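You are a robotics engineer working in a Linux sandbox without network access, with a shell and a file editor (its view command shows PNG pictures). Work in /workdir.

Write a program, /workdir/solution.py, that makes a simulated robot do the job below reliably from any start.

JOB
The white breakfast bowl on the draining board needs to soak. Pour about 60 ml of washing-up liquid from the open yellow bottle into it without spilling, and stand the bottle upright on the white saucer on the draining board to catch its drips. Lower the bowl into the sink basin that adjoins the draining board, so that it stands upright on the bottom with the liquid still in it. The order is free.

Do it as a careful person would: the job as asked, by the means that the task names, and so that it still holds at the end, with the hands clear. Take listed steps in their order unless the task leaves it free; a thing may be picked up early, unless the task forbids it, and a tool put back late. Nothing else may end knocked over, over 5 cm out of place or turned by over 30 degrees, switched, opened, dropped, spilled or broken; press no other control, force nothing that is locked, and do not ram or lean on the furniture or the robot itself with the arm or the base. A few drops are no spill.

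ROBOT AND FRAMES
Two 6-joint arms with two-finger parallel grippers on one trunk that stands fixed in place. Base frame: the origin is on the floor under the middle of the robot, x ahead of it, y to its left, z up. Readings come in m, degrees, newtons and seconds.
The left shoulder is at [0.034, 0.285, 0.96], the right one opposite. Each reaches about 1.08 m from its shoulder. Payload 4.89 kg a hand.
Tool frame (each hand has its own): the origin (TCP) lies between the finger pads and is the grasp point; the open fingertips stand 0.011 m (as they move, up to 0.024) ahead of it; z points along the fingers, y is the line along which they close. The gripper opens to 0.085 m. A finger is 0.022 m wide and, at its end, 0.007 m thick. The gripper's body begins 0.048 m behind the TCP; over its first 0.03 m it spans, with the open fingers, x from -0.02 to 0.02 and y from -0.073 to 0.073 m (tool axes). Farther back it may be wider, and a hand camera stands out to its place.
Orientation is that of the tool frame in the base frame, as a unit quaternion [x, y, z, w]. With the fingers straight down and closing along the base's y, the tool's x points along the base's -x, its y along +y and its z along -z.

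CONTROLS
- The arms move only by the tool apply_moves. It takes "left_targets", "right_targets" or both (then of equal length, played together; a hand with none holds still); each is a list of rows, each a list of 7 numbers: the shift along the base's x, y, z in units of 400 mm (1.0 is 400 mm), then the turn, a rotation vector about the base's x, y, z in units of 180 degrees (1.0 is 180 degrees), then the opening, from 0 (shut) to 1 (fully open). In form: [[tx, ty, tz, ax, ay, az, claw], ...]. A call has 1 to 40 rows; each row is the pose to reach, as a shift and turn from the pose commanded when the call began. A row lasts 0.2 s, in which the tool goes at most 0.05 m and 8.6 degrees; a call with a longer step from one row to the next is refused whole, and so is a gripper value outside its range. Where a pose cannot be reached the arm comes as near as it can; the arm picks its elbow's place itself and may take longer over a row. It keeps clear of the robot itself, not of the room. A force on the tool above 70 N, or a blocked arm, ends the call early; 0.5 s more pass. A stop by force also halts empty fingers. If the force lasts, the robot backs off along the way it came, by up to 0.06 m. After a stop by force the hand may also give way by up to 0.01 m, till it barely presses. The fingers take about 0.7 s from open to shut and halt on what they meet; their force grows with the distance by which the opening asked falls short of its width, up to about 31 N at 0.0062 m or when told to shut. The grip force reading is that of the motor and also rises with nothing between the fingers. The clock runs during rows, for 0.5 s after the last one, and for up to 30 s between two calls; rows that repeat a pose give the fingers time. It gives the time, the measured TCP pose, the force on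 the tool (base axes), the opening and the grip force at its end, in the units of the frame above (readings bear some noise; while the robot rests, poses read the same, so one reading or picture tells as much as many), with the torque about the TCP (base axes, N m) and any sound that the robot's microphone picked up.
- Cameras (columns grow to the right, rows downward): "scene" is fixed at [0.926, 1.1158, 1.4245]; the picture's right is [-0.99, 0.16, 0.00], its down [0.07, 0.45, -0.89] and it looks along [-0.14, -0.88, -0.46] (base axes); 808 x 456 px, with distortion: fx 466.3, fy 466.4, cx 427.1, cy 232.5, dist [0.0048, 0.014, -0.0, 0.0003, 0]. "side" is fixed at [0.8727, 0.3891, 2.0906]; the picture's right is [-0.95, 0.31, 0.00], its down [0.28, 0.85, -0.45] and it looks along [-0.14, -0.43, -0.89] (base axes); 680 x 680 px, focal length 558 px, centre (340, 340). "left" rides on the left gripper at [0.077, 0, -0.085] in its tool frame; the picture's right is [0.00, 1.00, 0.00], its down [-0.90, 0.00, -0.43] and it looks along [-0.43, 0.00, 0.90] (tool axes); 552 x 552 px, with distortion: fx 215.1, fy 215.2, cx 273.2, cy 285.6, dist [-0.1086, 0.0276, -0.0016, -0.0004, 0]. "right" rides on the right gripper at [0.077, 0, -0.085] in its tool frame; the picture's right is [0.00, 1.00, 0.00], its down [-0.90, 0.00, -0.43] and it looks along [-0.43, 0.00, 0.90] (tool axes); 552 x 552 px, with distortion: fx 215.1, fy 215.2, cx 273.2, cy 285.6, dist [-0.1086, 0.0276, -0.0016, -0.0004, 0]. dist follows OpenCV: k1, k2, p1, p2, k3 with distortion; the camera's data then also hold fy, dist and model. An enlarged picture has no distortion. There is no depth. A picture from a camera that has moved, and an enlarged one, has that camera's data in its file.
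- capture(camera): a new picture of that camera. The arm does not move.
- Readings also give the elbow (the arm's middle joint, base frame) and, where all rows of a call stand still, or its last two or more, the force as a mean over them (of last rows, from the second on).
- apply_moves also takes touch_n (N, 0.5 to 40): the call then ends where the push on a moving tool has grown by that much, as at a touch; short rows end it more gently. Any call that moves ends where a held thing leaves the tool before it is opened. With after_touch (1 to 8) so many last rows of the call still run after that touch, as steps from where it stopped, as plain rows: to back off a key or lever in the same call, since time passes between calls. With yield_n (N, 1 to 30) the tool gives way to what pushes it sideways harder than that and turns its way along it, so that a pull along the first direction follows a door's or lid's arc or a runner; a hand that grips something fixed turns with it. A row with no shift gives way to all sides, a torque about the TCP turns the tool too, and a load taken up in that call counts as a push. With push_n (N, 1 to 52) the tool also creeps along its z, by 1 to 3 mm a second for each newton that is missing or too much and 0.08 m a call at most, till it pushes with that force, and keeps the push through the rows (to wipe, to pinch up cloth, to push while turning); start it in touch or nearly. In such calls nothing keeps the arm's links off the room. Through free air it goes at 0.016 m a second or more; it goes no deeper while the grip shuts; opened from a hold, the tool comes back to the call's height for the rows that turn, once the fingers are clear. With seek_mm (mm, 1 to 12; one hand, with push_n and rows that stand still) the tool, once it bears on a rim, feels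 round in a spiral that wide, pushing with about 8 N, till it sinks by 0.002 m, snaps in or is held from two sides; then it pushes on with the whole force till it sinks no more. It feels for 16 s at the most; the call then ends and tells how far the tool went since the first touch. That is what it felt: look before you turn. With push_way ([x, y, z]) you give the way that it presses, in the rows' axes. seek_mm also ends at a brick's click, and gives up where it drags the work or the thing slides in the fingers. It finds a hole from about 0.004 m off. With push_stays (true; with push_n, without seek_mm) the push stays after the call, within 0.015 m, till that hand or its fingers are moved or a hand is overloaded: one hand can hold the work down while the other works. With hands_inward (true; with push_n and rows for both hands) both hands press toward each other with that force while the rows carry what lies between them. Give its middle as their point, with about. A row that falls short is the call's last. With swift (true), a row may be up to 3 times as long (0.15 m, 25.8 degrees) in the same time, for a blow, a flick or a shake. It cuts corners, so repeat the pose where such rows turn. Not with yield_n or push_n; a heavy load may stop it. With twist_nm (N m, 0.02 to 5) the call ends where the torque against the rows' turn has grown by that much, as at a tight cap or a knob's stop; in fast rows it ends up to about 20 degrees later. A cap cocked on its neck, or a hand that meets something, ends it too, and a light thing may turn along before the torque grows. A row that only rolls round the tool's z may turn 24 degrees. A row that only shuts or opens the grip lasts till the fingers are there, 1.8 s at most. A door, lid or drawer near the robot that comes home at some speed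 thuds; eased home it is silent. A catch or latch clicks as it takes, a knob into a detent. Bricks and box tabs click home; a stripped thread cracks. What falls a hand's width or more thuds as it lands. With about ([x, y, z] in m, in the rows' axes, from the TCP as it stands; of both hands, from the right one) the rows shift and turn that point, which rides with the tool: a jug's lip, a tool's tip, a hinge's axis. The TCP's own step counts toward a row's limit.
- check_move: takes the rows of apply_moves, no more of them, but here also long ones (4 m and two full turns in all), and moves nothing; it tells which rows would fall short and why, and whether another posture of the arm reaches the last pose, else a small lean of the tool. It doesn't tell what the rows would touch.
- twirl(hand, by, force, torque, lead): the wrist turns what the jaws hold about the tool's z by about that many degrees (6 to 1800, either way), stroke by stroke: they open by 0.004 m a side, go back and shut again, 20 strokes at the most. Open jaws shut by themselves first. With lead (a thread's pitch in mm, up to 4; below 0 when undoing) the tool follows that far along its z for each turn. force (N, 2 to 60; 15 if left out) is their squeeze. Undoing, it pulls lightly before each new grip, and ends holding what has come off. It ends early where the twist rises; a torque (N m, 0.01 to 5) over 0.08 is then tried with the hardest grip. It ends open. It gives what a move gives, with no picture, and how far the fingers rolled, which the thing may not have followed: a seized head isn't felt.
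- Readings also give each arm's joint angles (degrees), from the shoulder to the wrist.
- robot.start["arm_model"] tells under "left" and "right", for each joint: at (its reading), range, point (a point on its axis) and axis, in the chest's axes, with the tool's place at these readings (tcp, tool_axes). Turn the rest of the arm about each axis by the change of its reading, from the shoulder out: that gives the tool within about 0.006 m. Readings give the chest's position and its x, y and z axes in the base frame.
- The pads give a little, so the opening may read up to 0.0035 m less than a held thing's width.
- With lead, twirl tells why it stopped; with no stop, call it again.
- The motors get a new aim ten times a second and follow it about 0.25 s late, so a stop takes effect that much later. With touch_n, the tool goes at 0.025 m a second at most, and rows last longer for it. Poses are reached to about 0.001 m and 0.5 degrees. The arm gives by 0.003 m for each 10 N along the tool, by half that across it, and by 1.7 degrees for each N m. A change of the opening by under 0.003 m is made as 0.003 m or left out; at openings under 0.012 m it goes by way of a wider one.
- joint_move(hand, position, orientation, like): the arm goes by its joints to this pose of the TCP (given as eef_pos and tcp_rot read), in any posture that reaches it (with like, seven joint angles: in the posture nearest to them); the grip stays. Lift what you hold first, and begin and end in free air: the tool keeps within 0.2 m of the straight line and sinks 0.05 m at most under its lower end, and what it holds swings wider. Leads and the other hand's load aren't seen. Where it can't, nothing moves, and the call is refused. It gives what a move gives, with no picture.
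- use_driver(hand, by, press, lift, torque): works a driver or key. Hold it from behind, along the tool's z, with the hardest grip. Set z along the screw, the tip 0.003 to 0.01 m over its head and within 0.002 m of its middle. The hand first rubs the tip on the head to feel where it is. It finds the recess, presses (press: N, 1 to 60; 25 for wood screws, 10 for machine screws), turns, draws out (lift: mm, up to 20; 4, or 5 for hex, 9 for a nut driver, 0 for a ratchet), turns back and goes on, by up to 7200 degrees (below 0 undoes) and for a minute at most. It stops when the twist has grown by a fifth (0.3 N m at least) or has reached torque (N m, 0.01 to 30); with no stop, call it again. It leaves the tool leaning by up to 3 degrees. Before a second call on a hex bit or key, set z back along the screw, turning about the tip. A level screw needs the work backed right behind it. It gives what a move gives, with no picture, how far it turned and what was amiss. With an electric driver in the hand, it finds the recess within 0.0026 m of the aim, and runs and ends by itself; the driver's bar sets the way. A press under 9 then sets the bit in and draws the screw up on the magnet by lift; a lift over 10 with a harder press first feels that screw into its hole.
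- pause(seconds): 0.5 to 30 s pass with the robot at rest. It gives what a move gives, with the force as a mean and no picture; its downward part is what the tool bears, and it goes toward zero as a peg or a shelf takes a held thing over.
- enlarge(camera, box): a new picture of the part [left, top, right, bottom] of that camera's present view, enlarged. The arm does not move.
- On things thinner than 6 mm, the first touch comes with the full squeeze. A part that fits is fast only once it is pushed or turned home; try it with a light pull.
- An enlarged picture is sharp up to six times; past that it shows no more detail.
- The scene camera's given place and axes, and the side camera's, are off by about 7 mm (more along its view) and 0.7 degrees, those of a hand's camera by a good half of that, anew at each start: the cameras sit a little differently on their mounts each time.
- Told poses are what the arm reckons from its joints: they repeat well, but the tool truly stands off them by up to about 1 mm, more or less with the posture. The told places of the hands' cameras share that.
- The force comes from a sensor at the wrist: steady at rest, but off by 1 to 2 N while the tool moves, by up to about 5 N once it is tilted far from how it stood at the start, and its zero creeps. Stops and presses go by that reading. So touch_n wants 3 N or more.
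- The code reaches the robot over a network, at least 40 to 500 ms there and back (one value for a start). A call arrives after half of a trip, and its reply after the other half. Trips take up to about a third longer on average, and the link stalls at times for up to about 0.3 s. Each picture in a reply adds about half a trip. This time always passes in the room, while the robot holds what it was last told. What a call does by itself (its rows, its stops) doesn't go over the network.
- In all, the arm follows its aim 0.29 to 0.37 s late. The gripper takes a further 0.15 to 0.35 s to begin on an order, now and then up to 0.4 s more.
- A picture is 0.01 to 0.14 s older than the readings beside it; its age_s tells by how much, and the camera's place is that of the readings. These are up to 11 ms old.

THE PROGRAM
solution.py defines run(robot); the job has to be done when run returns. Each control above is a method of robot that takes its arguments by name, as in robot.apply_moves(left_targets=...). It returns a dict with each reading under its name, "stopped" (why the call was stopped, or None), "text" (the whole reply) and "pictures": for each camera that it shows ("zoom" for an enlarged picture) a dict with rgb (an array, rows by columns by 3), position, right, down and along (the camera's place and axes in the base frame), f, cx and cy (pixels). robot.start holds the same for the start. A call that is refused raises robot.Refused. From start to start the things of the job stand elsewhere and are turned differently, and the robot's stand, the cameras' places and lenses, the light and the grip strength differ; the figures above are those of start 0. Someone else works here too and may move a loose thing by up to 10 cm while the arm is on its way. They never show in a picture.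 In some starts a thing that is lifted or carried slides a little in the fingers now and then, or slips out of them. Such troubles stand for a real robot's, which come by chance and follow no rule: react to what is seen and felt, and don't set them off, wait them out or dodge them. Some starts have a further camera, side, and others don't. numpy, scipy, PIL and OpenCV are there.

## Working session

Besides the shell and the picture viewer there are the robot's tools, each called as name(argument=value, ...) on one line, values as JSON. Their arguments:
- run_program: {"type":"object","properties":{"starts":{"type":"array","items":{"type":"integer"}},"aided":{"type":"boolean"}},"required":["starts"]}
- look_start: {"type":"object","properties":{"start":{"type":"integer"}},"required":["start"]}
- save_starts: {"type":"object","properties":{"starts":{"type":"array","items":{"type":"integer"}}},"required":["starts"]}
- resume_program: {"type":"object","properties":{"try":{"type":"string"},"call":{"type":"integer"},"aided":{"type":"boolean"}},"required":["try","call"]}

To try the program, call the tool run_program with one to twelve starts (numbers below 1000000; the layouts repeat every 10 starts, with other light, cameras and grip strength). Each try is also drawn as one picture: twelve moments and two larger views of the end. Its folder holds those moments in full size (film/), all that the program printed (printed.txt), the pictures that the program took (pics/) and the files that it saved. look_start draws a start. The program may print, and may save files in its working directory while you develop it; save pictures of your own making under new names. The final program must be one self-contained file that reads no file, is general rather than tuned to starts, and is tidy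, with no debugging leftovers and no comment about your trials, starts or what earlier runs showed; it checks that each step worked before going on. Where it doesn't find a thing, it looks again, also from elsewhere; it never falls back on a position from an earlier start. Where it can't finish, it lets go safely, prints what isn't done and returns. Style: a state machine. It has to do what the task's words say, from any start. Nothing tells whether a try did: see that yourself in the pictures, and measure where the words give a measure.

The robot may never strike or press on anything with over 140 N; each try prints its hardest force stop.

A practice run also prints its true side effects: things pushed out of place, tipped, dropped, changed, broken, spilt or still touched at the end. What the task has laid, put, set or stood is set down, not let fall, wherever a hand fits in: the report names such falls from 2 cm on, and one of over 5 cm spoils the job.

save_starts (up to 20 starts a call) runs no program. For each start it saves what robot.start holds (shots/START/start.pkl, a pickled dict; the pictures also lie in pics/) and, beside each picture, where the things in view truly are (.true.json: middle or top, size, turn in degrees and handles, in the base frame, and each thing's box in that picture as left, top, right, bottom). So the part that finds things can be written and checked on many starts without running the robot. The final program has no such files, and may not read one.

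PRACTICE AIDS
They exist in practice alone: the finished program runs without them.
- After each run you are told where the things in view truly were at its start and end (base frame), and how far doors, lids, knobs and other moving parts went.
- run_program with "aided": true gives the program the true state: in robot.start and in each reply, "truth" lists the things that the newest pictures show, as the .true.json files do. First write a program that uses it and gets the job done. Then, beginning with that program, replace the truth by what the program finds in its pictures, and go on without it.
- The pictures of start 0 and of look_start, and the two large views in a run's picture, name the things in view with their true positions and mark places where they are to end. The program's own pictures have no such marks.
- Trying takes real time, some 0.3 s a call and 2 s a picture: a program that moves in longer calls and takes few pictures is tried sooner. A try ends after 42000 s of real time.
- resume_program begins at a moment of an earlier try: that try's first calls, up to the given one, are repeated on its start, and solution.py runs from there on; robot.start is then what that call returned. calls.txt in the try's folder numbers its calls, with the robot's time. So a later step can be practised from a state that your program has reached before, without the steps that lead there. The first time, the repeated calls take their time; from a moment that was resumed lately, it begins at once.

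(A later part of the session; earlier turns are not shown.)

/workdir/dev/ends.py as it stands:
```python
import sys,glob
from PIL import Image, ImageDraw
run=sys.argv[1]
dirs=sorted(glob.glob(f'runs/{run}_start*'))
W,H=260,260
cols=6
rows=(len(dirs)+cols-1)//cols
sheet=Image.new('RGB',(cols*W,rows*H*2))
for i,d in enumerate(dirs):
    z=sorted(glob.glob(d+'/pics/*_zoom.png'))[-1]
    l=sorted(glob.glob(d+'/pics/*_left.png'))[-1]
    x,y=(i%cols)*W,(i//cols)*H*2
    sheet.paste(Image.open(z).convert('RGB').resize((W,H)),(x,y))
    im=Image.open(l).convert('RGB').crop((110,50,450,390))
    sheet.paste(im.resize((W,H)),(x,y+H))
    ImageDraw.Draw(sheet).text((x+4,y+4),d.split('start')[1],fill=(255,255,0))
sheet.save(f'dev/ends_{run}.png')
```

View /workdir/dev/ends_020.png

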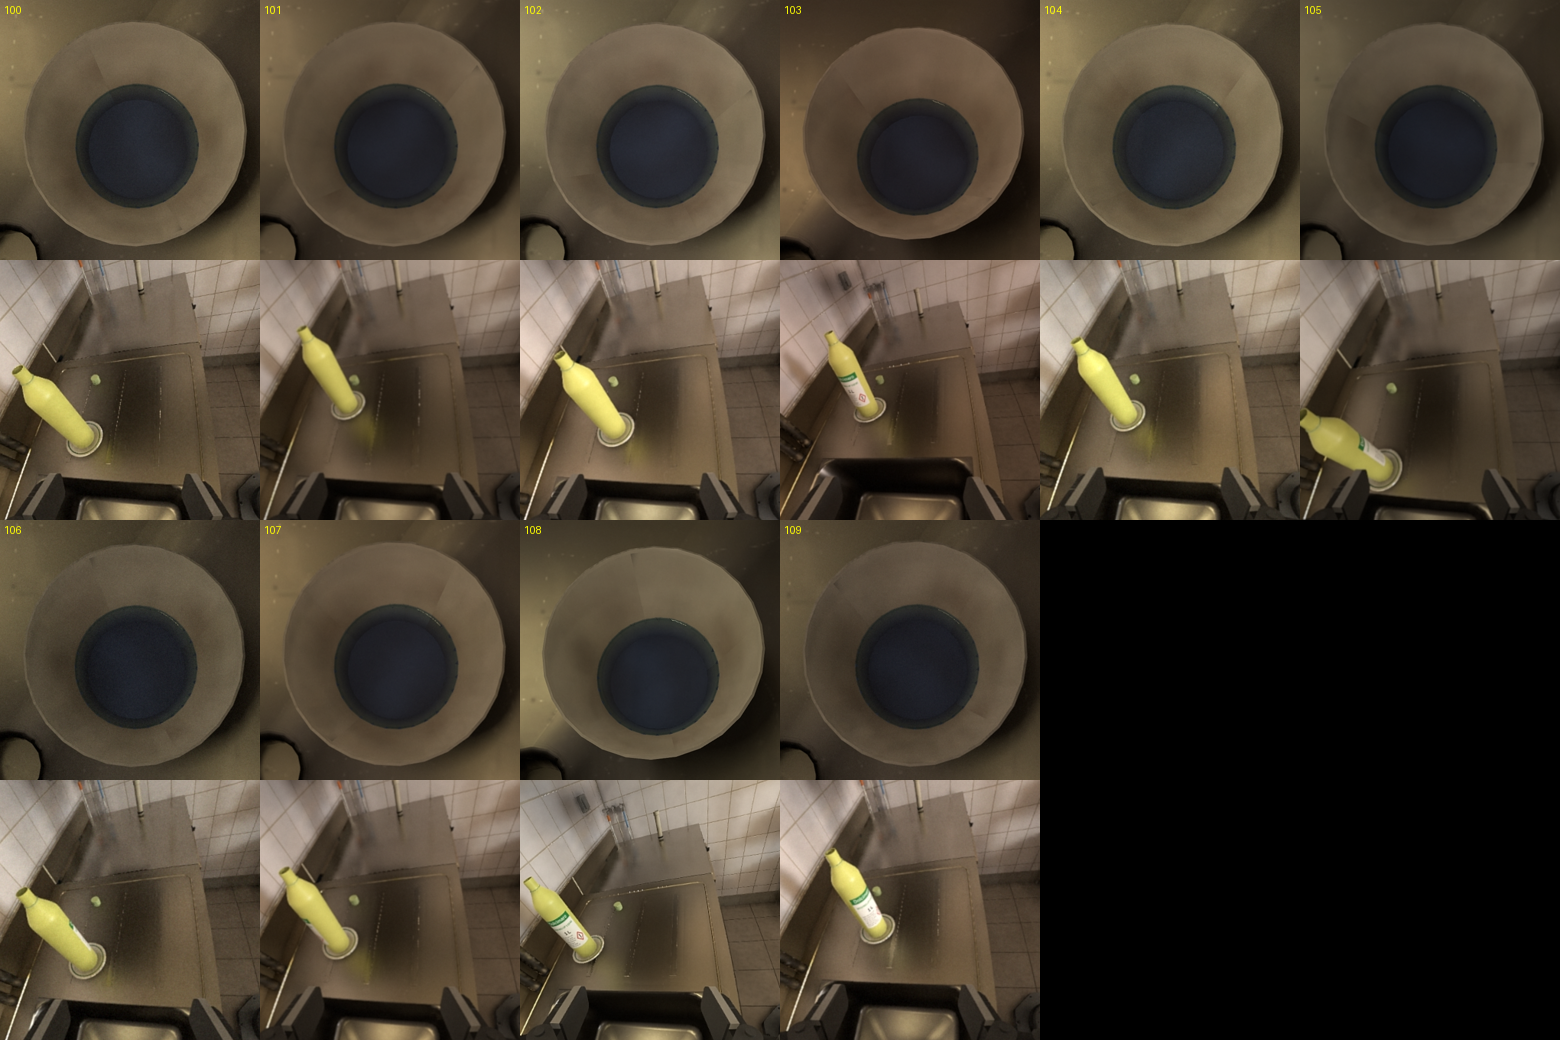

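run_program(starts=[1210,2321,3432,4543,5654,6765,7876,8987,9098,10109,21210,32327])

```text
start 1210: the program ran to its end; ended at 221 s after 133 calls; force stops 0; side effects: none; picture: runs/021_start1210/film.png
truly, at the start (base frame, m): washing-up liquid bottle middle [0.928, -0.379, 1.03], turned 13.0 degrees; breakfast bowl middle [0.697, -0.044, 0.913], turned -72.0 degrees; saucer middle [0.983, -0.074, 0.888], turned -105.0 degrees; right sink bowl top [0.885, 0.365, 0.56], turned -90.0 degrees
truly, at the end (base frame, m): washing-up liquid bottle middle [0.983, -0.072, 1.037], turned 31.0 degrees; breakfast bowl middle [0.795, 0.295, 0.592], turned -176.0 degrees; saucer middle [0.983, -0.074, 0.888], turned -105.0 degrees; right sink bowl top [0.885, 0.365, 0.56], turned -90.0 degrees
done: about 60 ml poured into the bowl (60 ml measured)
done: bottle stood upright on the saucer
done: bowl stood upright in the basin with its liquid

start 2321: the program ran to its end; ended at 256 s after 134 calls; force stops 0; side effects: none; picture: runs/021_start2321/film.png
truly, at the start (base frame, m): washing-up liquid bottle middle [0.701, -0.257, 1.03], turned 79.0 degrees; breakfast bowl middle [0.733, -0.097, 0.914], turned 25.0 degrees; saucer middle [0.999, -0.219, 0.89], turned 104.0 degrees; right sink bowl top [0.885, 0.365, 0.56], turned -90.0 degrees
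truly, at the end (base frame, m): washing-up liquid bottle middle [0.994, -0.218, 1.038], turned 77.0 degrees; breakfast bowl middle [0.795, 0.299, 0.592], turned -78.0 degrees; saucer middle [0.999, -0.219, 0.89], turned 104.0 degrees; right sink bowl top [0.885, 0.365, 0.56], turned -90.0 degrees
done: about 60 ml poured into the bowl (59 ml measured)
done: bottle stood upright on the saucer
done: bowl stood upright in the basin with its liquid

start 3432: the program ran to its end; ended at 228 s after 134 calls; force stops 0; side effects: none; picture: runs/021_start3432/film.png
truly, at the start (base frame, m): washing-up liquid bottle middle [0.791, -0.27, 1.029], turned -5.0 degrees; breakfast bowl middle [0.726, -0.137, 0.914], turned 4.0 degrees; saucer middle [0.942, -0.116, 0.888], turned -172.0 degrees; right sink bowl top [0.885, 0.365, 0.56], turned -90.0 degrees
truly, at the end (base frame, m): washing-up liquid bottle middle [0.944, -0.114, 1.037], turned 3.0 degrees; breakfast bowl middle [0.799, 0.294, 0.592], turned -91.0 degrees; saucer middle [0.942, -0.116, 0.888], turned -172.0 degrees; right sink bowl top [0.885, 0.365, 0.56], turned -90.0 degrees
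done: about 60 ml poured into the bowl (59 ml measured)
done: bottle stood upright on the saucer
done: bowl stood upright in the basin with its liquid

start 4543: the program ran to its end; ended at 222 s after 134 calls; force stops 0; side effects: none; picture: runs/021_start4543/film.png
truly, at the start (base frame, m): washing-up liquid bottle middle [0.911, -0.429, 1.031], turned 170.0 degrees; breakfast bowl middle [0.724, -0.108, 0.914], turned -58.0 degrees; saucer middle [0.997, -0.202, 0.89], turned 82.0 degrees; right sink bowl top [0.885, 0.315, 0.56], turned -90.0 degrees
truly, at the end (base frame, m): washing-up liquid bottle middle [0.99, -0.199, 1.038], turned 179.0 degrees; breakfast bowl middle [0.794, 0.249, 0.592], turned -157.0 degrees; saucer middle [0.997, -0.202, 0.89], turned 82.0 degrees; right sink bowl top [0.885, 0.315, 0.56], turned -90.0 degrees
truly, parts that move: sink tap spout turns from -75 (shut) to 75 (open) degrees: -24 at the start, -24 to -24 on the way, -24 at the end
done: about 60 ml poured into the bowl (59 ml measured)
done: bottle stood upright on the saucer
done: bowl stood upright in the basin with its liquid

start 5654: the program ran to its end; ended at 224 s after 128 calls; force stops 0; side effects: none; picture: runs/021_start5654/film.png
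truly, at the start (base frame, m): washing-up liquid bottle middle [0.784, -0.221, 1.029], turned 53.0 degrees; breakfast bowl middle [0.787, -0.012, 0.912], turned -143.0 degrees; saucer middle [0.989, -0.165, 0.889], turned 53.0 degrees; right sink bowl top [0.885, 0.365, 0.56], turned -90.0 degrees
truly, at the end (base frame, m): washing-up liquid bottle middle [0.984, -0.162, 1.038], turned 54.0 degrees; breakfast bowl middle [0.795, 0.298, 0.592], turned 108.0 degrees; saucer middle [0.989, -0.165, 0.889], turned 53.0 degrees; right sink bowl top [0.885, 0.365, 0.56], turned -90.0 degrees
done: about 60 ml poured into the bowl (58 ml measured)
done: bottle stood upright on the saucer
done: bowl stood upright in the basin with its liquid

start 6765: the program ran to its end; ended at 213 s after 129 calls; force stops 0; side effects: none; picture: runs/021_start6765/film.png
truly, at the start (base frame, m): washing-up liquid bottle middle [0.747, -0.262, 1.031], turned -53.0 degrees; breakfast bowl middle [0.683, -0.033, 0.912], turned -30.0 degrees; saucer middle [0.96, 0.036, 0.888], turned -125.0 degrees; right sink bowl top [0.885, 0.415, 0.56], turned -90.0 degrees
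truly, at the end (base frame, m): washing-up liquid bottle middle [0.96, 0.038, 1.037], turned -47.0 degrees; breakfast bowl middle [0.798, 0.345, 0.592], turned -130.0 degrees; saucer middle [0.96, 0.036, 0.888], turned -125.0 degrees; right sink bowl top [0.885, 0.415, 0.56], turned -90.0 degrees
done: about 60 ml poured into the bowl (58 ml measured)
done: bottle stood upright on the saucer
done: bowl stood upright in the basin with its liquid

start 7876: the program ran to its end; ended at 272 s after 129 calls; force stops 0; side effects: none; picture: runs/021_start7876/film.png
truly, at the start (base frame, m): washing-up liquid bottle middle [0.697, -0.335, 1.03], turned -38.0 degrees; breakfast bowl middle [0.739, -0.029, 0.914], turned 104.0 degrees; saucer middle [0.973, -0.075, 0.888], turned 63.0 degrees; right sink bowl top [0.885, 0.365, 0.56], turned -90.0 degrees
truly, at the end (base frame, m): washing-up liquid bottle middle [0.972, -0.072, 1.037], turned -24.0 degrees; breakfast bowl middle [0.798, 0.294, 0.592], turned -6.0 degrees; saucer middle [0.973, -0.075, 0.888], turned 63.0 degrees; right sink bowl top [0.885, 0.365, 0.56], turned -90.0 degrees
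done: about 60 ml poured into the bowl (58 ml measured)
done: bottle stood upright on the saucer
done: bowl stood upright in the basin with its liquid

start 8987: the program ran to its end; ended at 269 s after 134 calls; force stops 0; side effects: none; picture: runs/021_start8987/film.png
truly, at the start (base frame, m): washing-up liquid bottle middle [0.783, -0.403, 1.029], turned 96.0 degrees; breakfast bowl middle [0.774, -0.119, 0.913], turned -141.0 degrees; saucer middle [1.009, -0.137, 0.89], turned -34.0 degrees; right sink bowl top [0.885, 0.365, 0.56], turned -90.0 degrees
truly, at the end (base frame, m): washing-up liquid bottle middle [1.003, -0.135, 1.039], turned 111.0 degrees; breakfast bowl middle [0.796, 0.299, 0.592], turned 121.0 degrees; saucer middle [1.009, -0.137, 0.89], turned -34.0 degrees; right sink bowl top [0.885, 0.365, 0.56], turned -90.0 degrees
done: about 60 ml poured into the bowl (61 ml measured)
done: bottle stood upright on the saucer
done: bowl stood upright in the basin with its liquid

start 9098: the program ran to its end; ended at 222 s after 134 calls; force stops 0; side effects: none; picture: runs/021_start9098/film.png
truly, at the start (base frame, m): washing-up liquid bottle middle [0.697, -0.326, 1.03], turned -161.0 degrees; breakfast bowl middle [0.761, -0.09, 0.914], turned 80.0 degrees; saucer middle [1.064, -0.105, 0.89], turned -50.0 degrees; right sink bowl top [0.885, 0.365, 0.56], turned -90.0 degrees
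truly, at the end (base frame, m): washing-up liquid bottle middle [1.073, -0.105, 1.038], turned -152.0 degrees; breakfast bowl middle [0.799, 0.295, 0.592], turned -17.0 degrees; saucer middle [1.064, -0.105, 0.89], turned -50.0 degrees; right sink bowl top [0.885, 0.365, 0.56], turned -90.0 degrees
done: about 60 ml poured into the bowl (59 ml measured)
done: bottle stood upright on the saucer
done: bowl stood upright in the basin with its liquid

start 10109: the program ran to its end; ended at 295 s after 151 calls; force stops 0; side effects: none; picture: runs/021_start10109/film.png
truly, at the start (base frame, m): washing-up liquid bottle middle [0.761, -0.462, 1.031], turned -145.0 degrees; breakfast bowl middle [0.706, -0.264, 0.913], turned 115.0 degrees; saucer middle [0.954, -0.194, 0.888], turned 45.0 degrees; right sink bowl top [0.885, 0.315, 0.56], turned -90.0 degrees
truly, at the end (base frame, m): washing-up liquid bottle middle [0.954, -0.19, 1.037], turned -121.0 degrees; breakfast bowl middle [0.796, 0.253, 0.592], turned 22.0 degrees; saucer middle [0.954, -0.194, 0.888], turned 45.0 degrees; right sink bowl top [0.885, 0.315, 0.56], turned -90.0 degrees
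truly, parts that move: sink tap spout turns from -75 (shut) to 75 (open) degrees: -24 at the start, -24 to -24 on the way, -24 at the end
stand_bottle: stopped in row 26 (right hand): the force on the tool changed by as much as was asked; the commanded pose now lies on the row's line, as far along as the tool got
done: about 60 ml poured into the bowl (60 ml measured)
done: bottle stood upright on the saucer
done: bowl stood upright in the basin with its liquid

start 21210: the program ran to its end; ended at 316 s after 194 calls; force stops 0; side effects: none; picture: runs/021_start21210/film.png
truly, at the start (base frame, m): washing-up liquid bottle middle [0.928, -0.38, 1.03], turned 13.0 degrees; breakfast bowl middle [0.697, -0.044, 0.913], turned -72.0 degrees; saucer middle [0.983, -0.074, 0.888], turned -105.0 degrees; right sink bowl top [0.885, 0.365, 0.56], turned -90.0 degrees
truly, at the end (base frame, m): washing-up liquid bottle middle [0.985, -0.074, 1.037], turned 36.0 degrees; breakfast bowl middle [0.793, 0.293, 0.592], turned -169.0 degrees; saucer middle [0.983, -0.074, 0.888], turned -105.0 degrees; right sink bowl top [0.885, 0.365, 0.56], turned -90.0 degrees
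truly, parts that move: sink tap spout turns from -75 (shut) to 75 (open) degrees: -24 at the start, -24 to -24 on the way, -24 at the end
take_bottle: the bottle has slid too far in the fingers
stand_bottle: stopped in row 7 (right hand): the force on the tool changed by as much as was asked; the commanded pose now lies on the row's line, as far along as the tool got
stand_bottle: stopped in row 12 (right hand): the force on the tool changed by as much as was asked; the commanded pose now lies on the row's line, as far along as the tool got
done: about 60 ml poured into the bowl (58 ml measured)
done: bottle stood upright on the saucer
done: bowl stood upright in the basin with its liquid

start 32327: the program ran to its end; ended at 256 s after 134 calls; force stops 0; side effects: none; picture: runs/021_start32327/film.png
truly, at the start (base frame, m): washing-up liquid bottle middle [0.783, -0.403, 1.029], turned 96.0 degrees; breakfast bowl middle [0.774, -0.119, 0.913], turned -141.0 degrees; saucer middle [1.009, -0.137, 0.89], turned -34.0 degrees; right sink bowl top [0.885, 0.365, 0.56], turned -90.0 degrees
truly, at the end (base frame, m): washing-up liquid bottle middle [1.002, -0.136, 1.039], turned 111.0 degrees; breakfast bowl middle [0.798, 0.293, 0.592], turned 119.0 degrees; saucer middle [1.009, -0.137, 0.89], turned -34.0 degrees; right sink bowl top [0.885, 0.365, 0.56], turned -90.0 degrees
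done: about 60 ml poured into the bowl (59 ml measured)
done: bottle stood upright on the saucer
done: bowl stood upright in the basin with its liquid
```

```bash
cd /workdir && python dev/ends.py 021
```

```text
(no output)
```

View /workdir/dev/ends_021.png

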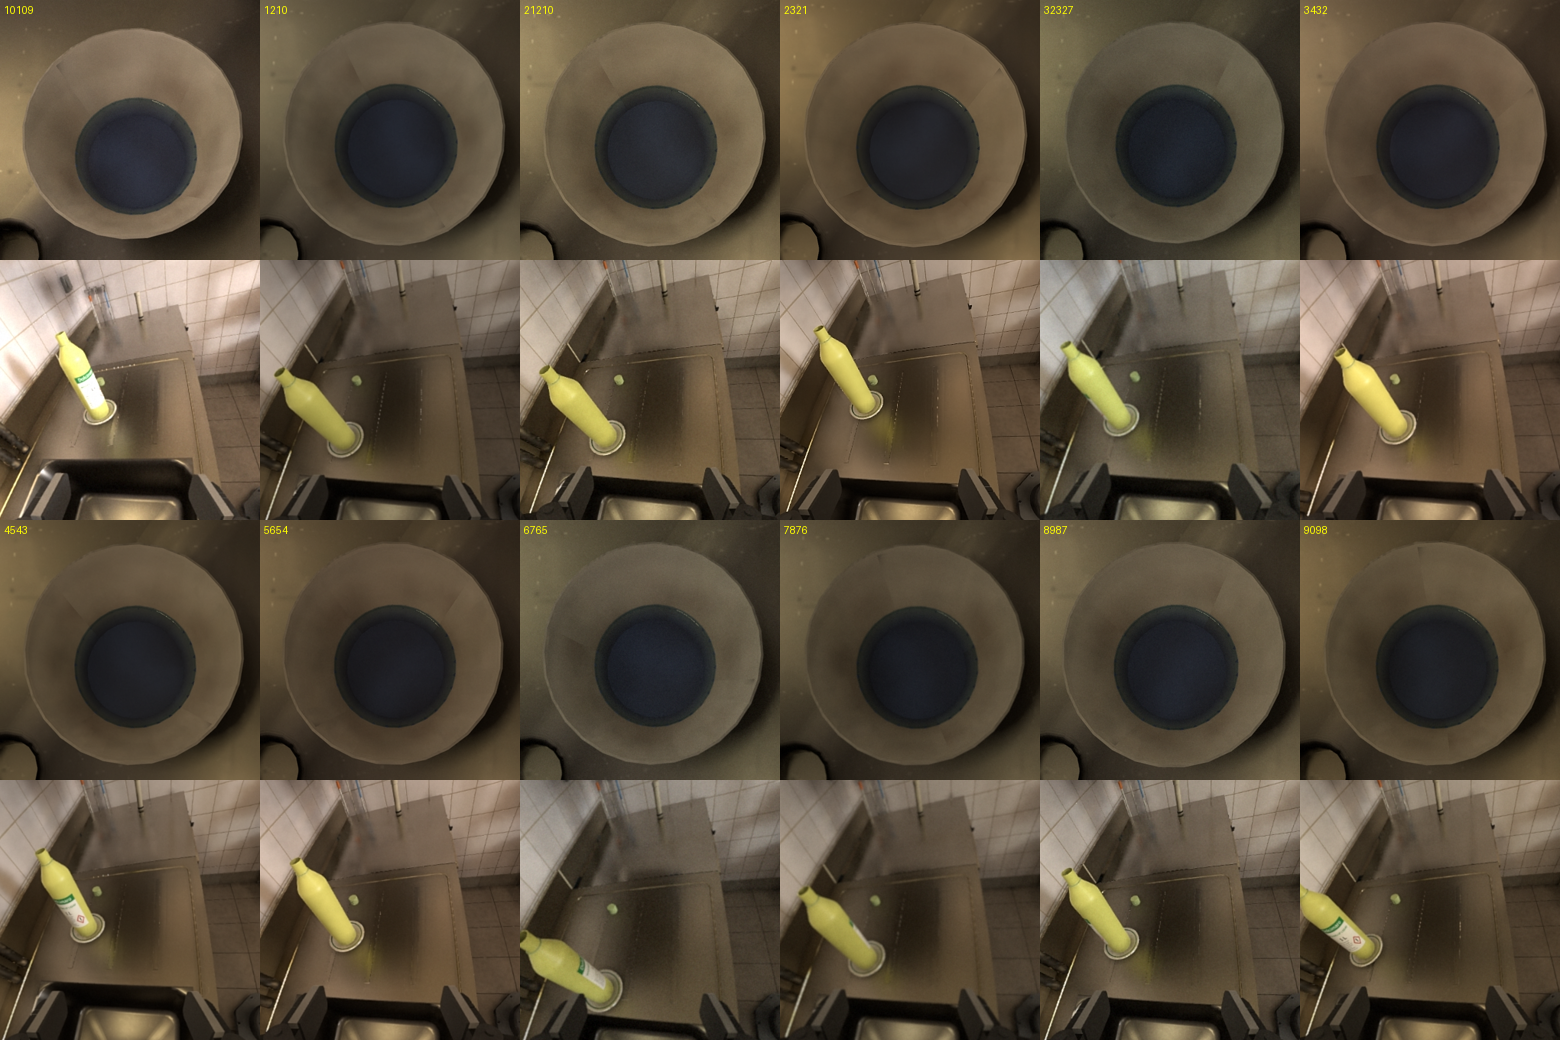

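```bash
cd /workdir && sed -n 1,200p runs/021_start21210/calls.txt | awk '{printf "%s:%s:%s  ", $1,$2,$4} END{print ""}' | fold -w 220; ls runs/021_start21210/pics | grep png | tr '\n' ' '
```

```text
1:1.5:apply_moves  2:5.3:joint_move  3:7.0:apply_moves  4:11.9:apply_moves  5:12.1:capture  6:16.0:apply_moves  7:16.1:capture  8:16.4:capture  9:20.7:apply_moves  10:20.8:capture  11:21.0:capture  12:22.9:apply_moves  1
3:23.0:capture  14:23.2:capture  15:25.4:apply_moves  16:25.6:capture  17:25.7:capture  18:27.8:apply_moves  19:27.9:capture  20:28.1:capture  21:30.1:apply_moves  22:30.3:capture  23:30.5:capture  24:32.6:apply_moves  2
5:33.7:pause  26:35.6:apply_moves  27:38.6:apply_moves  28:40.4:pause  29:40.5:capture  30:40.7:capture  31:42.7:apply_moves  32:42.9:capture  33:43.1:capture  34:45.6:apply_moves  35:46.9:apply_moves  36:51.0:apply_move
s  37:52.7:apply_moves  38:56.3:apply_moves  39:59.0:apply_moves  40:63.7:apply_moves  41:63.9:capture  42:67.7:apply_moves  43:67.9:capture  44:68.1:capture  45:72.4:apply_moves  46:72.6:capture  47:72.8:capture  48:74.
6:apply_moves  49:74.8:capture  50:75.0:capture  51:77.2:apply_moves  52:77.3:capture  53:77.5:capture  54:79.6:apply_moves  55:79.7:capture  56:79.9:capture  57:81.8:apply_moves  58:81.9:capture  59:82.1:capture  60:84.
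1:apply_moves  61:85.2:pause  62:87.6:apply_moves  63:89.9:apply_moves  64:91.5:pause  65:91.7:capture  66:91.8:capture  67:92.3:capture  68:105.8:apply_moves  69:105.9:capture  70:106.1:capture  71:108.0:pause  72:110.7
:apply_moves  73:110.8:capture  74:115.5:apply_moves  75:115.6:capture  76:115.8:capture  77:116.3:enlarge  78:119.9:apply_moves  79:122.0:pause  80:122.1:capture  81:122.4:capture  82:122.8:enlarge  83:126.5:apply_moves
  84:128.6:pause  85:128.7:capture  86:128.9:capture  87:129.5:enlarge  88:133.1:apply_moves  89:135.2:pause  90:135.3:capture  91:135.5:capture  92:136.1:enlarge  93:139.8:apply_moves  94:141.9:pause  95:142.0:capture  
96:142.2:capture  97:142.7:enlarge  98:146.3:apply_moves  99:148.4:pause  100:148.6:capture  101:148.8:capture  102:149.3:enlarge  103:152.9:apply_moves  104:155.0:pause  105:155.2:capture  106:155.4:capture  107:155.8:e
nlarge  108:159.5:apply_moves  109:161.6:pause  110:161.7:capture  111:161.9:capture  112:162.3:enlarge  113:166.0:apply_moves  114:168.1:pause  115:168.3:capture  116:168.5:capture  117:168.9:enlarge  118:173.8:apply_mo
ves  119:176.9:apply_moves  120:177.0:capture  121:177.2:check_move  122:179.8:apply_moves  123:182.4:apply_moves  124:182.5:capture  125:182.7:capture  126:184.4:apply_moves  127:187.5:apply_moves  128:187.6:capture  12
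9:191.4:apply_moves  130:191.6:capture  131:195.7:apply_moves  132:195.9:capture  133:196.1:check_move  134:201.4:apply_moves  135:204.0:apply_moves  136:204.1:capture  137:204.3:capture  138:205.9:apply_moves  139:209.1
:apply_moves  140:209.2:capture  141:213.0:apply_moves  142:213.1:capture  143:216.8:apply_moves  144:216.9:capture  145:217.2:check_move  146:224.6:apply_moves  147:224.7:capture  148:224.9:capture  149:225.4:check_move
  150:227.7:apply_moves  151:227.8:capture  152:228.1:capture  153:228.5:check_move  154:229.8:apply_moves  155:230.0:capture  156:232.2:apply_moves  157:232.3:capture  158:232.5:capture  159:234.6:apply_moves  160:238.1
:apply_moves  161:238.2:capture  162:238.4:capture  163:243.5:apply_moves  164:247.8:apply_moves  165:247.9:capture  166:250.4:apply_moves  167:250.5:capture  168:252.5:apply_moves  169:252.6:capture  170:254.5:apply_mov
es  171:254.6:capture  172:257.0:apply_moves  173:258.1:pause  174:260.1:apply_moves  175:262.0:apply_moves  176:263.6:pause  177:263.8:capture  178:279.4:apply_moves  179:285.4:apply_moves  180:285.5:capture  181:290.9:
apply_moves  182:291.0:capture  183:294.0:apply_moves  184:295.2:apply_moves  185:297.1:apply_moves  186:299.4:apply_moves  187:302.9:apply_moves  188:308.9:apply_moves  189:311.2:apply_moves  190:311.3:capture  191:311.
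6:enlarge  192:311.8:capture  193:315.7:apply_moves  194:315.8:capture  
000_left.png 000_right.png 000_scene.png 000_side.png 007_left.png 009_left.png 010_right.png 013_right.png 014_left.png 016_right.png 017_left.png 019_right.png 020_left.png 023_right.png 024_left.png 026_right.png 027_left.png 035_left.png 036_right.png 038_left.png 039_right.png 051_left.png 053_left.png 054_right.png 057_right.png 058_left.png 060_right.png 061_left.png 063_right.png 064_left.png 067_right.png 068_left.png 070_right.png 071_left.png 079_left.png 080_right.png 081_left.png 084_left.png 085_right.png 088_left.png 091_left.png 092_right.png 093_zoom.png 097_left.png 098_right.png 099_zoom.png 103_left.png 104_right.png 105_zoom.png 108_left.png 109_right.png 111_zoom.png 114_left.png 115_right.png 116_zoom.png 120_left.png 121_right.png 122_zoom.png 126_left.png 127_right.png 128_zoom.png 132_left.png 133_right.png 134_zoom.png 137_left.png 138_right.png 139_zoom.png 143_left.png 147_left.png 148_right.png 152_left.png 154_left.png 157_left.png 161_left.png 162_right.png 166_left.png 168_left.png 170_left.png 174_left.png 175_right.png 178_left.png 179_right.png 182_left.png 184_left.png 185_right.png 189_right.png 190_left.png 193_left.png 195_left.png 198_left.png 200_left.png 206_left.png 210_left.png 212_left.png 222_left.png 223_zoom.png 224_right.png 226_left.png 
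```

run_program(starts=[41730,52841,63952,74063,85174,96285,107396,218407,329518,430629,541733,652848])

```text
start 41730: the program ran to its end; ended at 227 s after 134 calls; force stops 0; side effects: none; picture: runs/022_start41730/film.png
truly, at the start (base frame, m): washing-up liquid bottle middle [0.928, -0.379, 1.03], turned 13.0 degrees; breakfast bowl middle [0.697, -0.044, 0.913], turned -72.0 degrees; saucer middle [0.983, -0.074, 0.888], turned -105.0 degrees; right sink bowl top [0.885, 0.365, 0.56], turned -90.0 degrees
truly, at the end (base frame, m): washing-up liquid bottle middle [0.985, -0.071, 1.037], turned 35.0 degrees; breakfast bowl middle [0.793, 0.295, 0.592], turned -170.0 degrees; saucer middle [0.983, -0.074, 0.888], turned -105.0 degrees; right sink bowl top [0.885, 0.365, 0.56], turned -90.0 degrees
done: about 60 ml poured into the bowl (59 ml measured)
done: bottle stood upright on the saucer
done: bowl stood upright in the basin with its liquid

start 52841: the program ran to its end; ended at 250 s after 134 calls; force stops 0; side effects: none; picture: runs/022_start52841/film.png
truly, at the start (base frame, m): washing-up liquid bottle middle [0.701, -0.257, 1.03], turned 79.0 degrees; breakfast bowl middle [0.733, -0.097, 0.914], turned 25.0 degrees; saucer middle [0.999, -0.219, 0.89], turned 104.0 degrees; right sink bowl top [0.885, 0.365, 0.56], turned -90.0 degrees
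truly, at the end (base frame, m): washing-up liquid bottle middle [0.993, -0.217, 1.038], turned 77.0 degrees; breakfast bowl middle [0.796, 0.3, 0.592], turned -77.0 degrees; saucer middle [0.999, -0.219, 0.89], turned 104.0 degrees; right sink bowl top [0.885, 0.365, 0.56], turned -90.0 degrees
done: about 60 ml poured into the bowl (59 ml measured)
done: bottle stood upright on the saucer
done: bowl stood upright in the basin with its liquid

start 63952: the program ran to its end; ended at 244 s after 129 calls; force stops 0; side effects: none; picture: runs/022_start63952/film.png
truly, at the start (base frame, m): washing-up liquid bottle middle [0.791, -0.27, 1.029], turned -5.0 degrees; breakfast bowl middle [0.726, -0.137, 0.914], turned 4.0 degrees; saucer middle [0.942, -0.116, 0.888], turned -172.0 degrees; right sink bowl top [0.885, 0.365, 0.56], turned -90.0 degrees
truly, at the end (base frame, m): washing-up liquid bottle middle [0.946, -0.115, 1.037], turned 3.0 degrees; breakfast bowl middle [0.798, 0.291, 0.592], turned -93.0 degrees; saucer middle [0.942, -0.116, 0.888], turned -172.0 degrees; right sink bowl top [0.885, 0.365, 0.56], turned -90.0 degrees
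done: about 60 ml poured into the bowl (60 ml measured)
done: bottle stood upright on the saucer
done: bowl stood upright in the basin with its liquid

start 74063: the program ran to its end; ended at 265 s after 161 calls; force stops 0; side effects: none; picture: runs/022_start74063/film.png
truly, at the start (base frame, m): washing-up liquid bottle middle [0.911, -0.429, 1.031], turned 170.0 degrees; breakfast bowl middle [0.724, -0.108, 0.914], turned -58.0 degrees; saucer middle [0.997, -0.202, 0.89], turned 82.0 degrees; right sink bowl top [0.885, 0.315, 0.56], turned -90.0 degrees
truly, at the end (base frame, m): washing-up liquid bottle middle [0.992, -0.201, 1.038], turned 177.0 degrees; breakfast bowl middle [0.791, 0.242, 0.592], turned -158.0 degrees; saucer middle [0.997, -0.202, 0.89], turned 82.0 degrees; right sink bowl top [0.885, 0.315, 0.56], turned -90.0 degrees
truly, parts that move: sink tap spout turns from -75 (shut) to 75 (open) degrees: -24 at the start, -24 to -24 on the way, -24 at the end
take_bottle: stopped in row 8 (right hand): the held thing left the tool; the commanded pose is now the measured one
done: about 60 ml poured into the bowl (58 ml measured)
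done: bottle stood upright on the saucer
done: bowl stood upright in the basin with its liquid

start 85174: the program ran to its end; ended at 287 s after 138 calls; force stops 0; side effects: none; picture: runs/022_start85174/film.png
truly, at the start (base frame, m): washing-up liquid bottle middle [0.784, -0.221, 1.029], turned 53.0 degrees; breakfast bowl middle [0.787, -0.012, 0.912], turned -143.0 degrees; saucer middle [0.989, -0.165, 0.889], turned 53.0 degrees; right sink bowl top [0.885, 0.365, 0.56], turned -90.0 degrees
truly, at the end (base frame, m): washing-up liquid bottle middle [0.985, -0.163, 1.038], turned 54.0 degrees; breakfast bowl middle [0.795, 0.297, 0.592], turned 108.0 degrees; saucer middle [0.989, -0.165, 0.889], turned 53.0 degrees; right sink bowl top [0.885, 0.365, 0.56], turned -90.0 degrees
done: about 60 ml poured into the bowl (61 ml measured)
done: bottle stood upright on the saucer
done: bowl stood upright in the basin with its liquid

start 96285: the program ran to its end; ended at 223 s after 139 calls; force stops 0; side effects: none; picture: runs/022_start96285/film.png
truly, at the start (base frame, m): washing-up liquid bottle middle [0.747, -0.262, 1.031], turned -53.0 degrees; breakfast bowl middle [0.683, -0.033, 0.912], turned -30.0 degrees; saucer middle [0.96, 0.036, 0.888], turned -125.0 degrees; right sink bowl top [0.885, 0.415, 0.56], turned -90.0 degrees
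truly, at the end (base frame, m): washing-up liquid bottle middle [0.959, 0.038, 1.037], turned -48.0 degrees; breakfast bowl middle [0.795, 0.351, 0.592], turned -130.0 degrees; saucer middle [0.96, 0.036, 0.888], turned -125.0 degrees; right sink bowl top [0.885, 0.415, 0.56], turned -90.0 degrees
done: about 60 ml poured into the bowl (59 ml measured)
done: bottle stood upright on the saucer
done: bowl stood upright in the basin with its liquid

start 107396: the program ran to its end; ended at 218 s after 133 calls; force stops 0; side effects: none; picture: runs/022_start107396/film.png
truly, at the start (base frame, m): washing-up liquid bottle middle [0.697, -0.335, 1.03], turned -38.0 degrees; breakfast bowl middle [0.739, -0.029, 0.914], turned 104.0 degrees; saucer middle [0.973, -0.075, 0.888], turned 63.0 degrees; right sink bowl top [0.885, 0.365, 0.56], turned -90.0 degrees
truly, at the end (base frame, m): washing-up liquid bottle middle [0.974, -0.072, 1.037], turned -25.0 degrees; breakfast bowl middle [0.795, 0.301, 0.592], turned -3.0 degrees; saucer middle [0.973, -0.075, 0.888], turned 63.0 degrees; right sink bowl top [0.885, 0.365, 0.56], turned -90.0 degrees
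done: about 60 ml poured into the bowl (58 ml measured)
done: bottle stood upright on the saucer
done: bowl stood upright in the basin with its liquid

start 218407: the program ran to its end; ended at 267 s after 135 calls; force stops 0; side effects: none; picture: runs/022_start218407/film.png
truly, at the start (base frame, m): washing-up liquid bottle middle [0.783, -0.403, 1.029], turned 96.0 degrees; breakfast bowl middle [0.774, -0.119, 0.913], turned -141.0 degrees; saucer middle [1.009, -0.137, 0.89], turned -34.0 degrees; right sink bowl top [0.885, 0.365, 0.56], turned -90.0 degrees
truly, at the end (base frame, m): washing-up liquid bottle middle [1.003, -0.134, 1.039], turned 114.0 degrees; breakfast bowl middle [0.795, 0.298, 0.592], turned 122.0 degrees; saucer middle [1.009, -0.137, 0.89], turned -34.0 degrees; right sink bowl top [0.885, 0.365, 0.56], turned -90.0 degrees
done: about 60 ml poured into the bowl (58 ml measured)
done: bottle stood upright on the saucer
done: bowl stood upright in the basin with its liquid

start 329518: the program ran to its end; ended at 261 s after 129 calls; force stops 0; side effects: none; picture: runs/022_start329518/film.png
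truly, at the start (base frame, m): washing-up liquid bottle middle [0.697, -0.326, 1.03], turned -161.0 degrees; breakfast bowl middle [0.761, -0.09, 0.914], turned 80.0 degrees; saucer middle [1.064, -0.105, 0.89], turned -50.0 degrees; right sink bowl top [0.885, 0.365, 0.56], turned -90.0 degrees
truly, at the end (base frame, m): washing-up liquid bottle middle [1.071, -0.103, 1.038], turned -151.0 degrees; breakfast bowl middle [0.799, 0.293, 0.592], turned -18.0 degrees; saucer middle [1.064, -0.105, 0.89], turned -50.0 degrees; right sink bowl top [0.885, 0.365, 0.56], turned -90.0 degrees
done: about 60 ml poured into the bowl (60 ml measured)
done: bottle stood upright on the saucer
done: bowl stood upright in the basin with its liquid

start 430629: the program ran to its end; ended at 262 s after 142 calls; force stops 0; side effects: none; picture: runs/022_start430629/film.png
truly, at the start (base frame, m): washing-up liquid bottle middle [0.758, -0.464, 1.031], turned -145.0 degrees; breakfast bowl middle [0.706, -0.264, 0.913], turned 115.0 degrees; saucer middle [0.954, -0.194, 0.888], turned 45.0 degrees; right sink bowl top [0.885, 0.315, 0.56], turned -90.0 degrees
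truly, at the end (base frame, m): washing-up liquid bottle middle [0.954, -0.189, 1.037], turned -121.0 degrees; breakfast bowl middle [0.791, 0.241, 0.592], turned 22.0 degrees; saucer middle [0.954, -0.194, 0.888], turned 45.0 degrees; right sink bowl top [0.885, 0.315, 0.56], turned -90.0 degrees
truly, parts that move: sink tap spout turns from -75 (shut) to 75 (open) degrees: -24 at the start, -24 to -24 on the way, -24 at the end
stand_bottle: stopped in row 24 (right hand): the force on the tool changed by as much as was asked; the commanded pose now lies on the row's line, as far along as the tool got
done: about 60 ml poured into the bowl (59 ml measured)
done: bottle stood upright on the saucer
done: bowl stood upright in the basin with its liquid

start 541733: the program ran to its end; ended at 238 s after 133 calls; force stops 0; side effects: none; picture: runs/022_start541733/film.png
truly, at the start (base frame, m): washing-up liquid bottle middle [0.911, -0.429, 1.031], turned 170.0 degrees; breakfast bowl middle [0.724, -0.108, 0.914], turned -58.0 degrees; saucer middle [0.997, -0.202, 0.89], turned 82.0 degrees; right sink bowl top [0.885, 0.315, 0.56], turned -90.0 degrees
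truly, at the end (base frame, m): washing-up liquid bottle middle [0.994, -0.201, 1.038], turned -177.0 degrees; breakfast bowl middle [0.799, 0.247, 0.592], turned -157.0 degrees; saucer middle [0.997, -0.202, 0.89], turned 82.0 degrees; right sink bowl top [0.885, 0.315, 0.56], turned -90.0 degrees
truly, parts that move: sink tap spout turns from -75 (shut) to 75 (open) degrees: -24 at the start, -24 to -24 on the way, -24 at the end
done: about 60 ml poured into the bowl (59 ml measured)
done: bottle stood upright on the saucer
done: bowl stood upright in the basin with its liquid

start 652848: the program ran to its end; ended at 228 s after 134 calls; force stops 0; side effects: none; picture: runs/022_start652848/film.png
truly, at the start (base frame, m): washing-up liquid bottle middle [0.697, -0.326, 1.03], turned -161.0 degrees; breakfast bowl middle [0.761, -0.09, 0.914], turned 80.0 degrees; saucer middle [1.064, -0.105, 0.89], turned -50.0 degrees; right sink bowl top [0.885, 0.365, 0.56], turned -90.0 degrees
truly, at the end (base frame, m): washing-up liquid bottle middle [1.073, -0.105, 1.038], turned -151.0 degrees; breakfast bowl middle [0.799, 0.298, 0.592], turned -16.0 degrees; saucer middle [1.064, -0.105, 0.89], turned -50.0 degrees; right sink bowl top [0.885, 0.365, 0.56], turned -90.0 degrees
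done: about 60 ml poured into the bowl (61 ml measured)
done: bottle stood upright on the saucer
done: bowl stood upright in the basin with its liquid
```

```bash
cd /workdir && python dev/ends.py 022 && sed -n 22,42p runs/022_start74063/calls.txt | tr '\n' ';'; ls runs/022_start74063/pics | grep png | head -40 | tr '\n' ' '; ls runs/022_start74063/film
python - <<'E'
from PIL import Image, ImageDraw
import glob
def sheet(files,name,W=390,cols=4):
    rows=(len(files)+cols-1)//cols
    s=Image.new('RGB',(cols*W,rows*W))
    for i,f in enumerate(files):
        s.paste(Image.open(f).convert('RGB').resize((W,W)),((i%cols)*W,(i//cols)*W))
        ImageDraw.Draw(s).text(((i%cols)*W+4,(i//cols)*W+4),f.split('start')[1],fill=(255,255,0))
    s.save(name)
a=sorted(glob.glob('runs/022_start74063/pics/*.png'))
a=[f for f in a if 'scene' not in f and 'side' not in f][13:21]
b=['runs/021_start21210/pics/%s.png'%n for n in ('143_left','147_left','157_left','161_left')]
sheet(a+b,'dev/slips_022.png')
E
```

```text
22 31.5 s capture;23 31.7 s capture;24 33.7 s apply_moves;25 34.8 s pause;26 36.6 s apply_moves;27 38.7 s apply_moves;28 41.6 s apply_moves;29 45.2 s apply_moves;30 48.1 s apply_moves;31 51.3 s apply_moves;32 51.4 s capture;33 55.2 s apply_moves;34 55.3 s capture;35 55.5 s capture;36 60.0 s apply_moves;37 60.1 s capture;38 60.2 s capture;39 62.1 s apply_moves;40 62.2 s capture;41 62.4 s capture;42 64.7 s apply_moves;000_left.png 000_right.png 000_scene.png 000_side.png 007_left.png 009_left.png 010_right.png 013_right.png 014_left.png 016_right.png 017_left.png 019_right.png 020_left.png 023_right.png 024_left.png 026_right.png 027_left.png 040_left.png 042_left.png 043_right.png 046_right.png 047_left.png 049_right.png 050_left.png 052_right.png 053_left.png 056_right.png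 057_left.png 059_right.png 060_left.png 068_left.png 069_right.png 070_left.png 073_left.png 074_right.png 077_left.png 080_left.png 081_right.png 083_zoom.png 087_left.png 00_0s.png
01_22s.png
02_39s.png
03_51s.png
04_73s.png
05_96s.png
06_114s.png
07_133s.png
08_159s.png
09_184s.png
10_229s.png
11_265s.png
```

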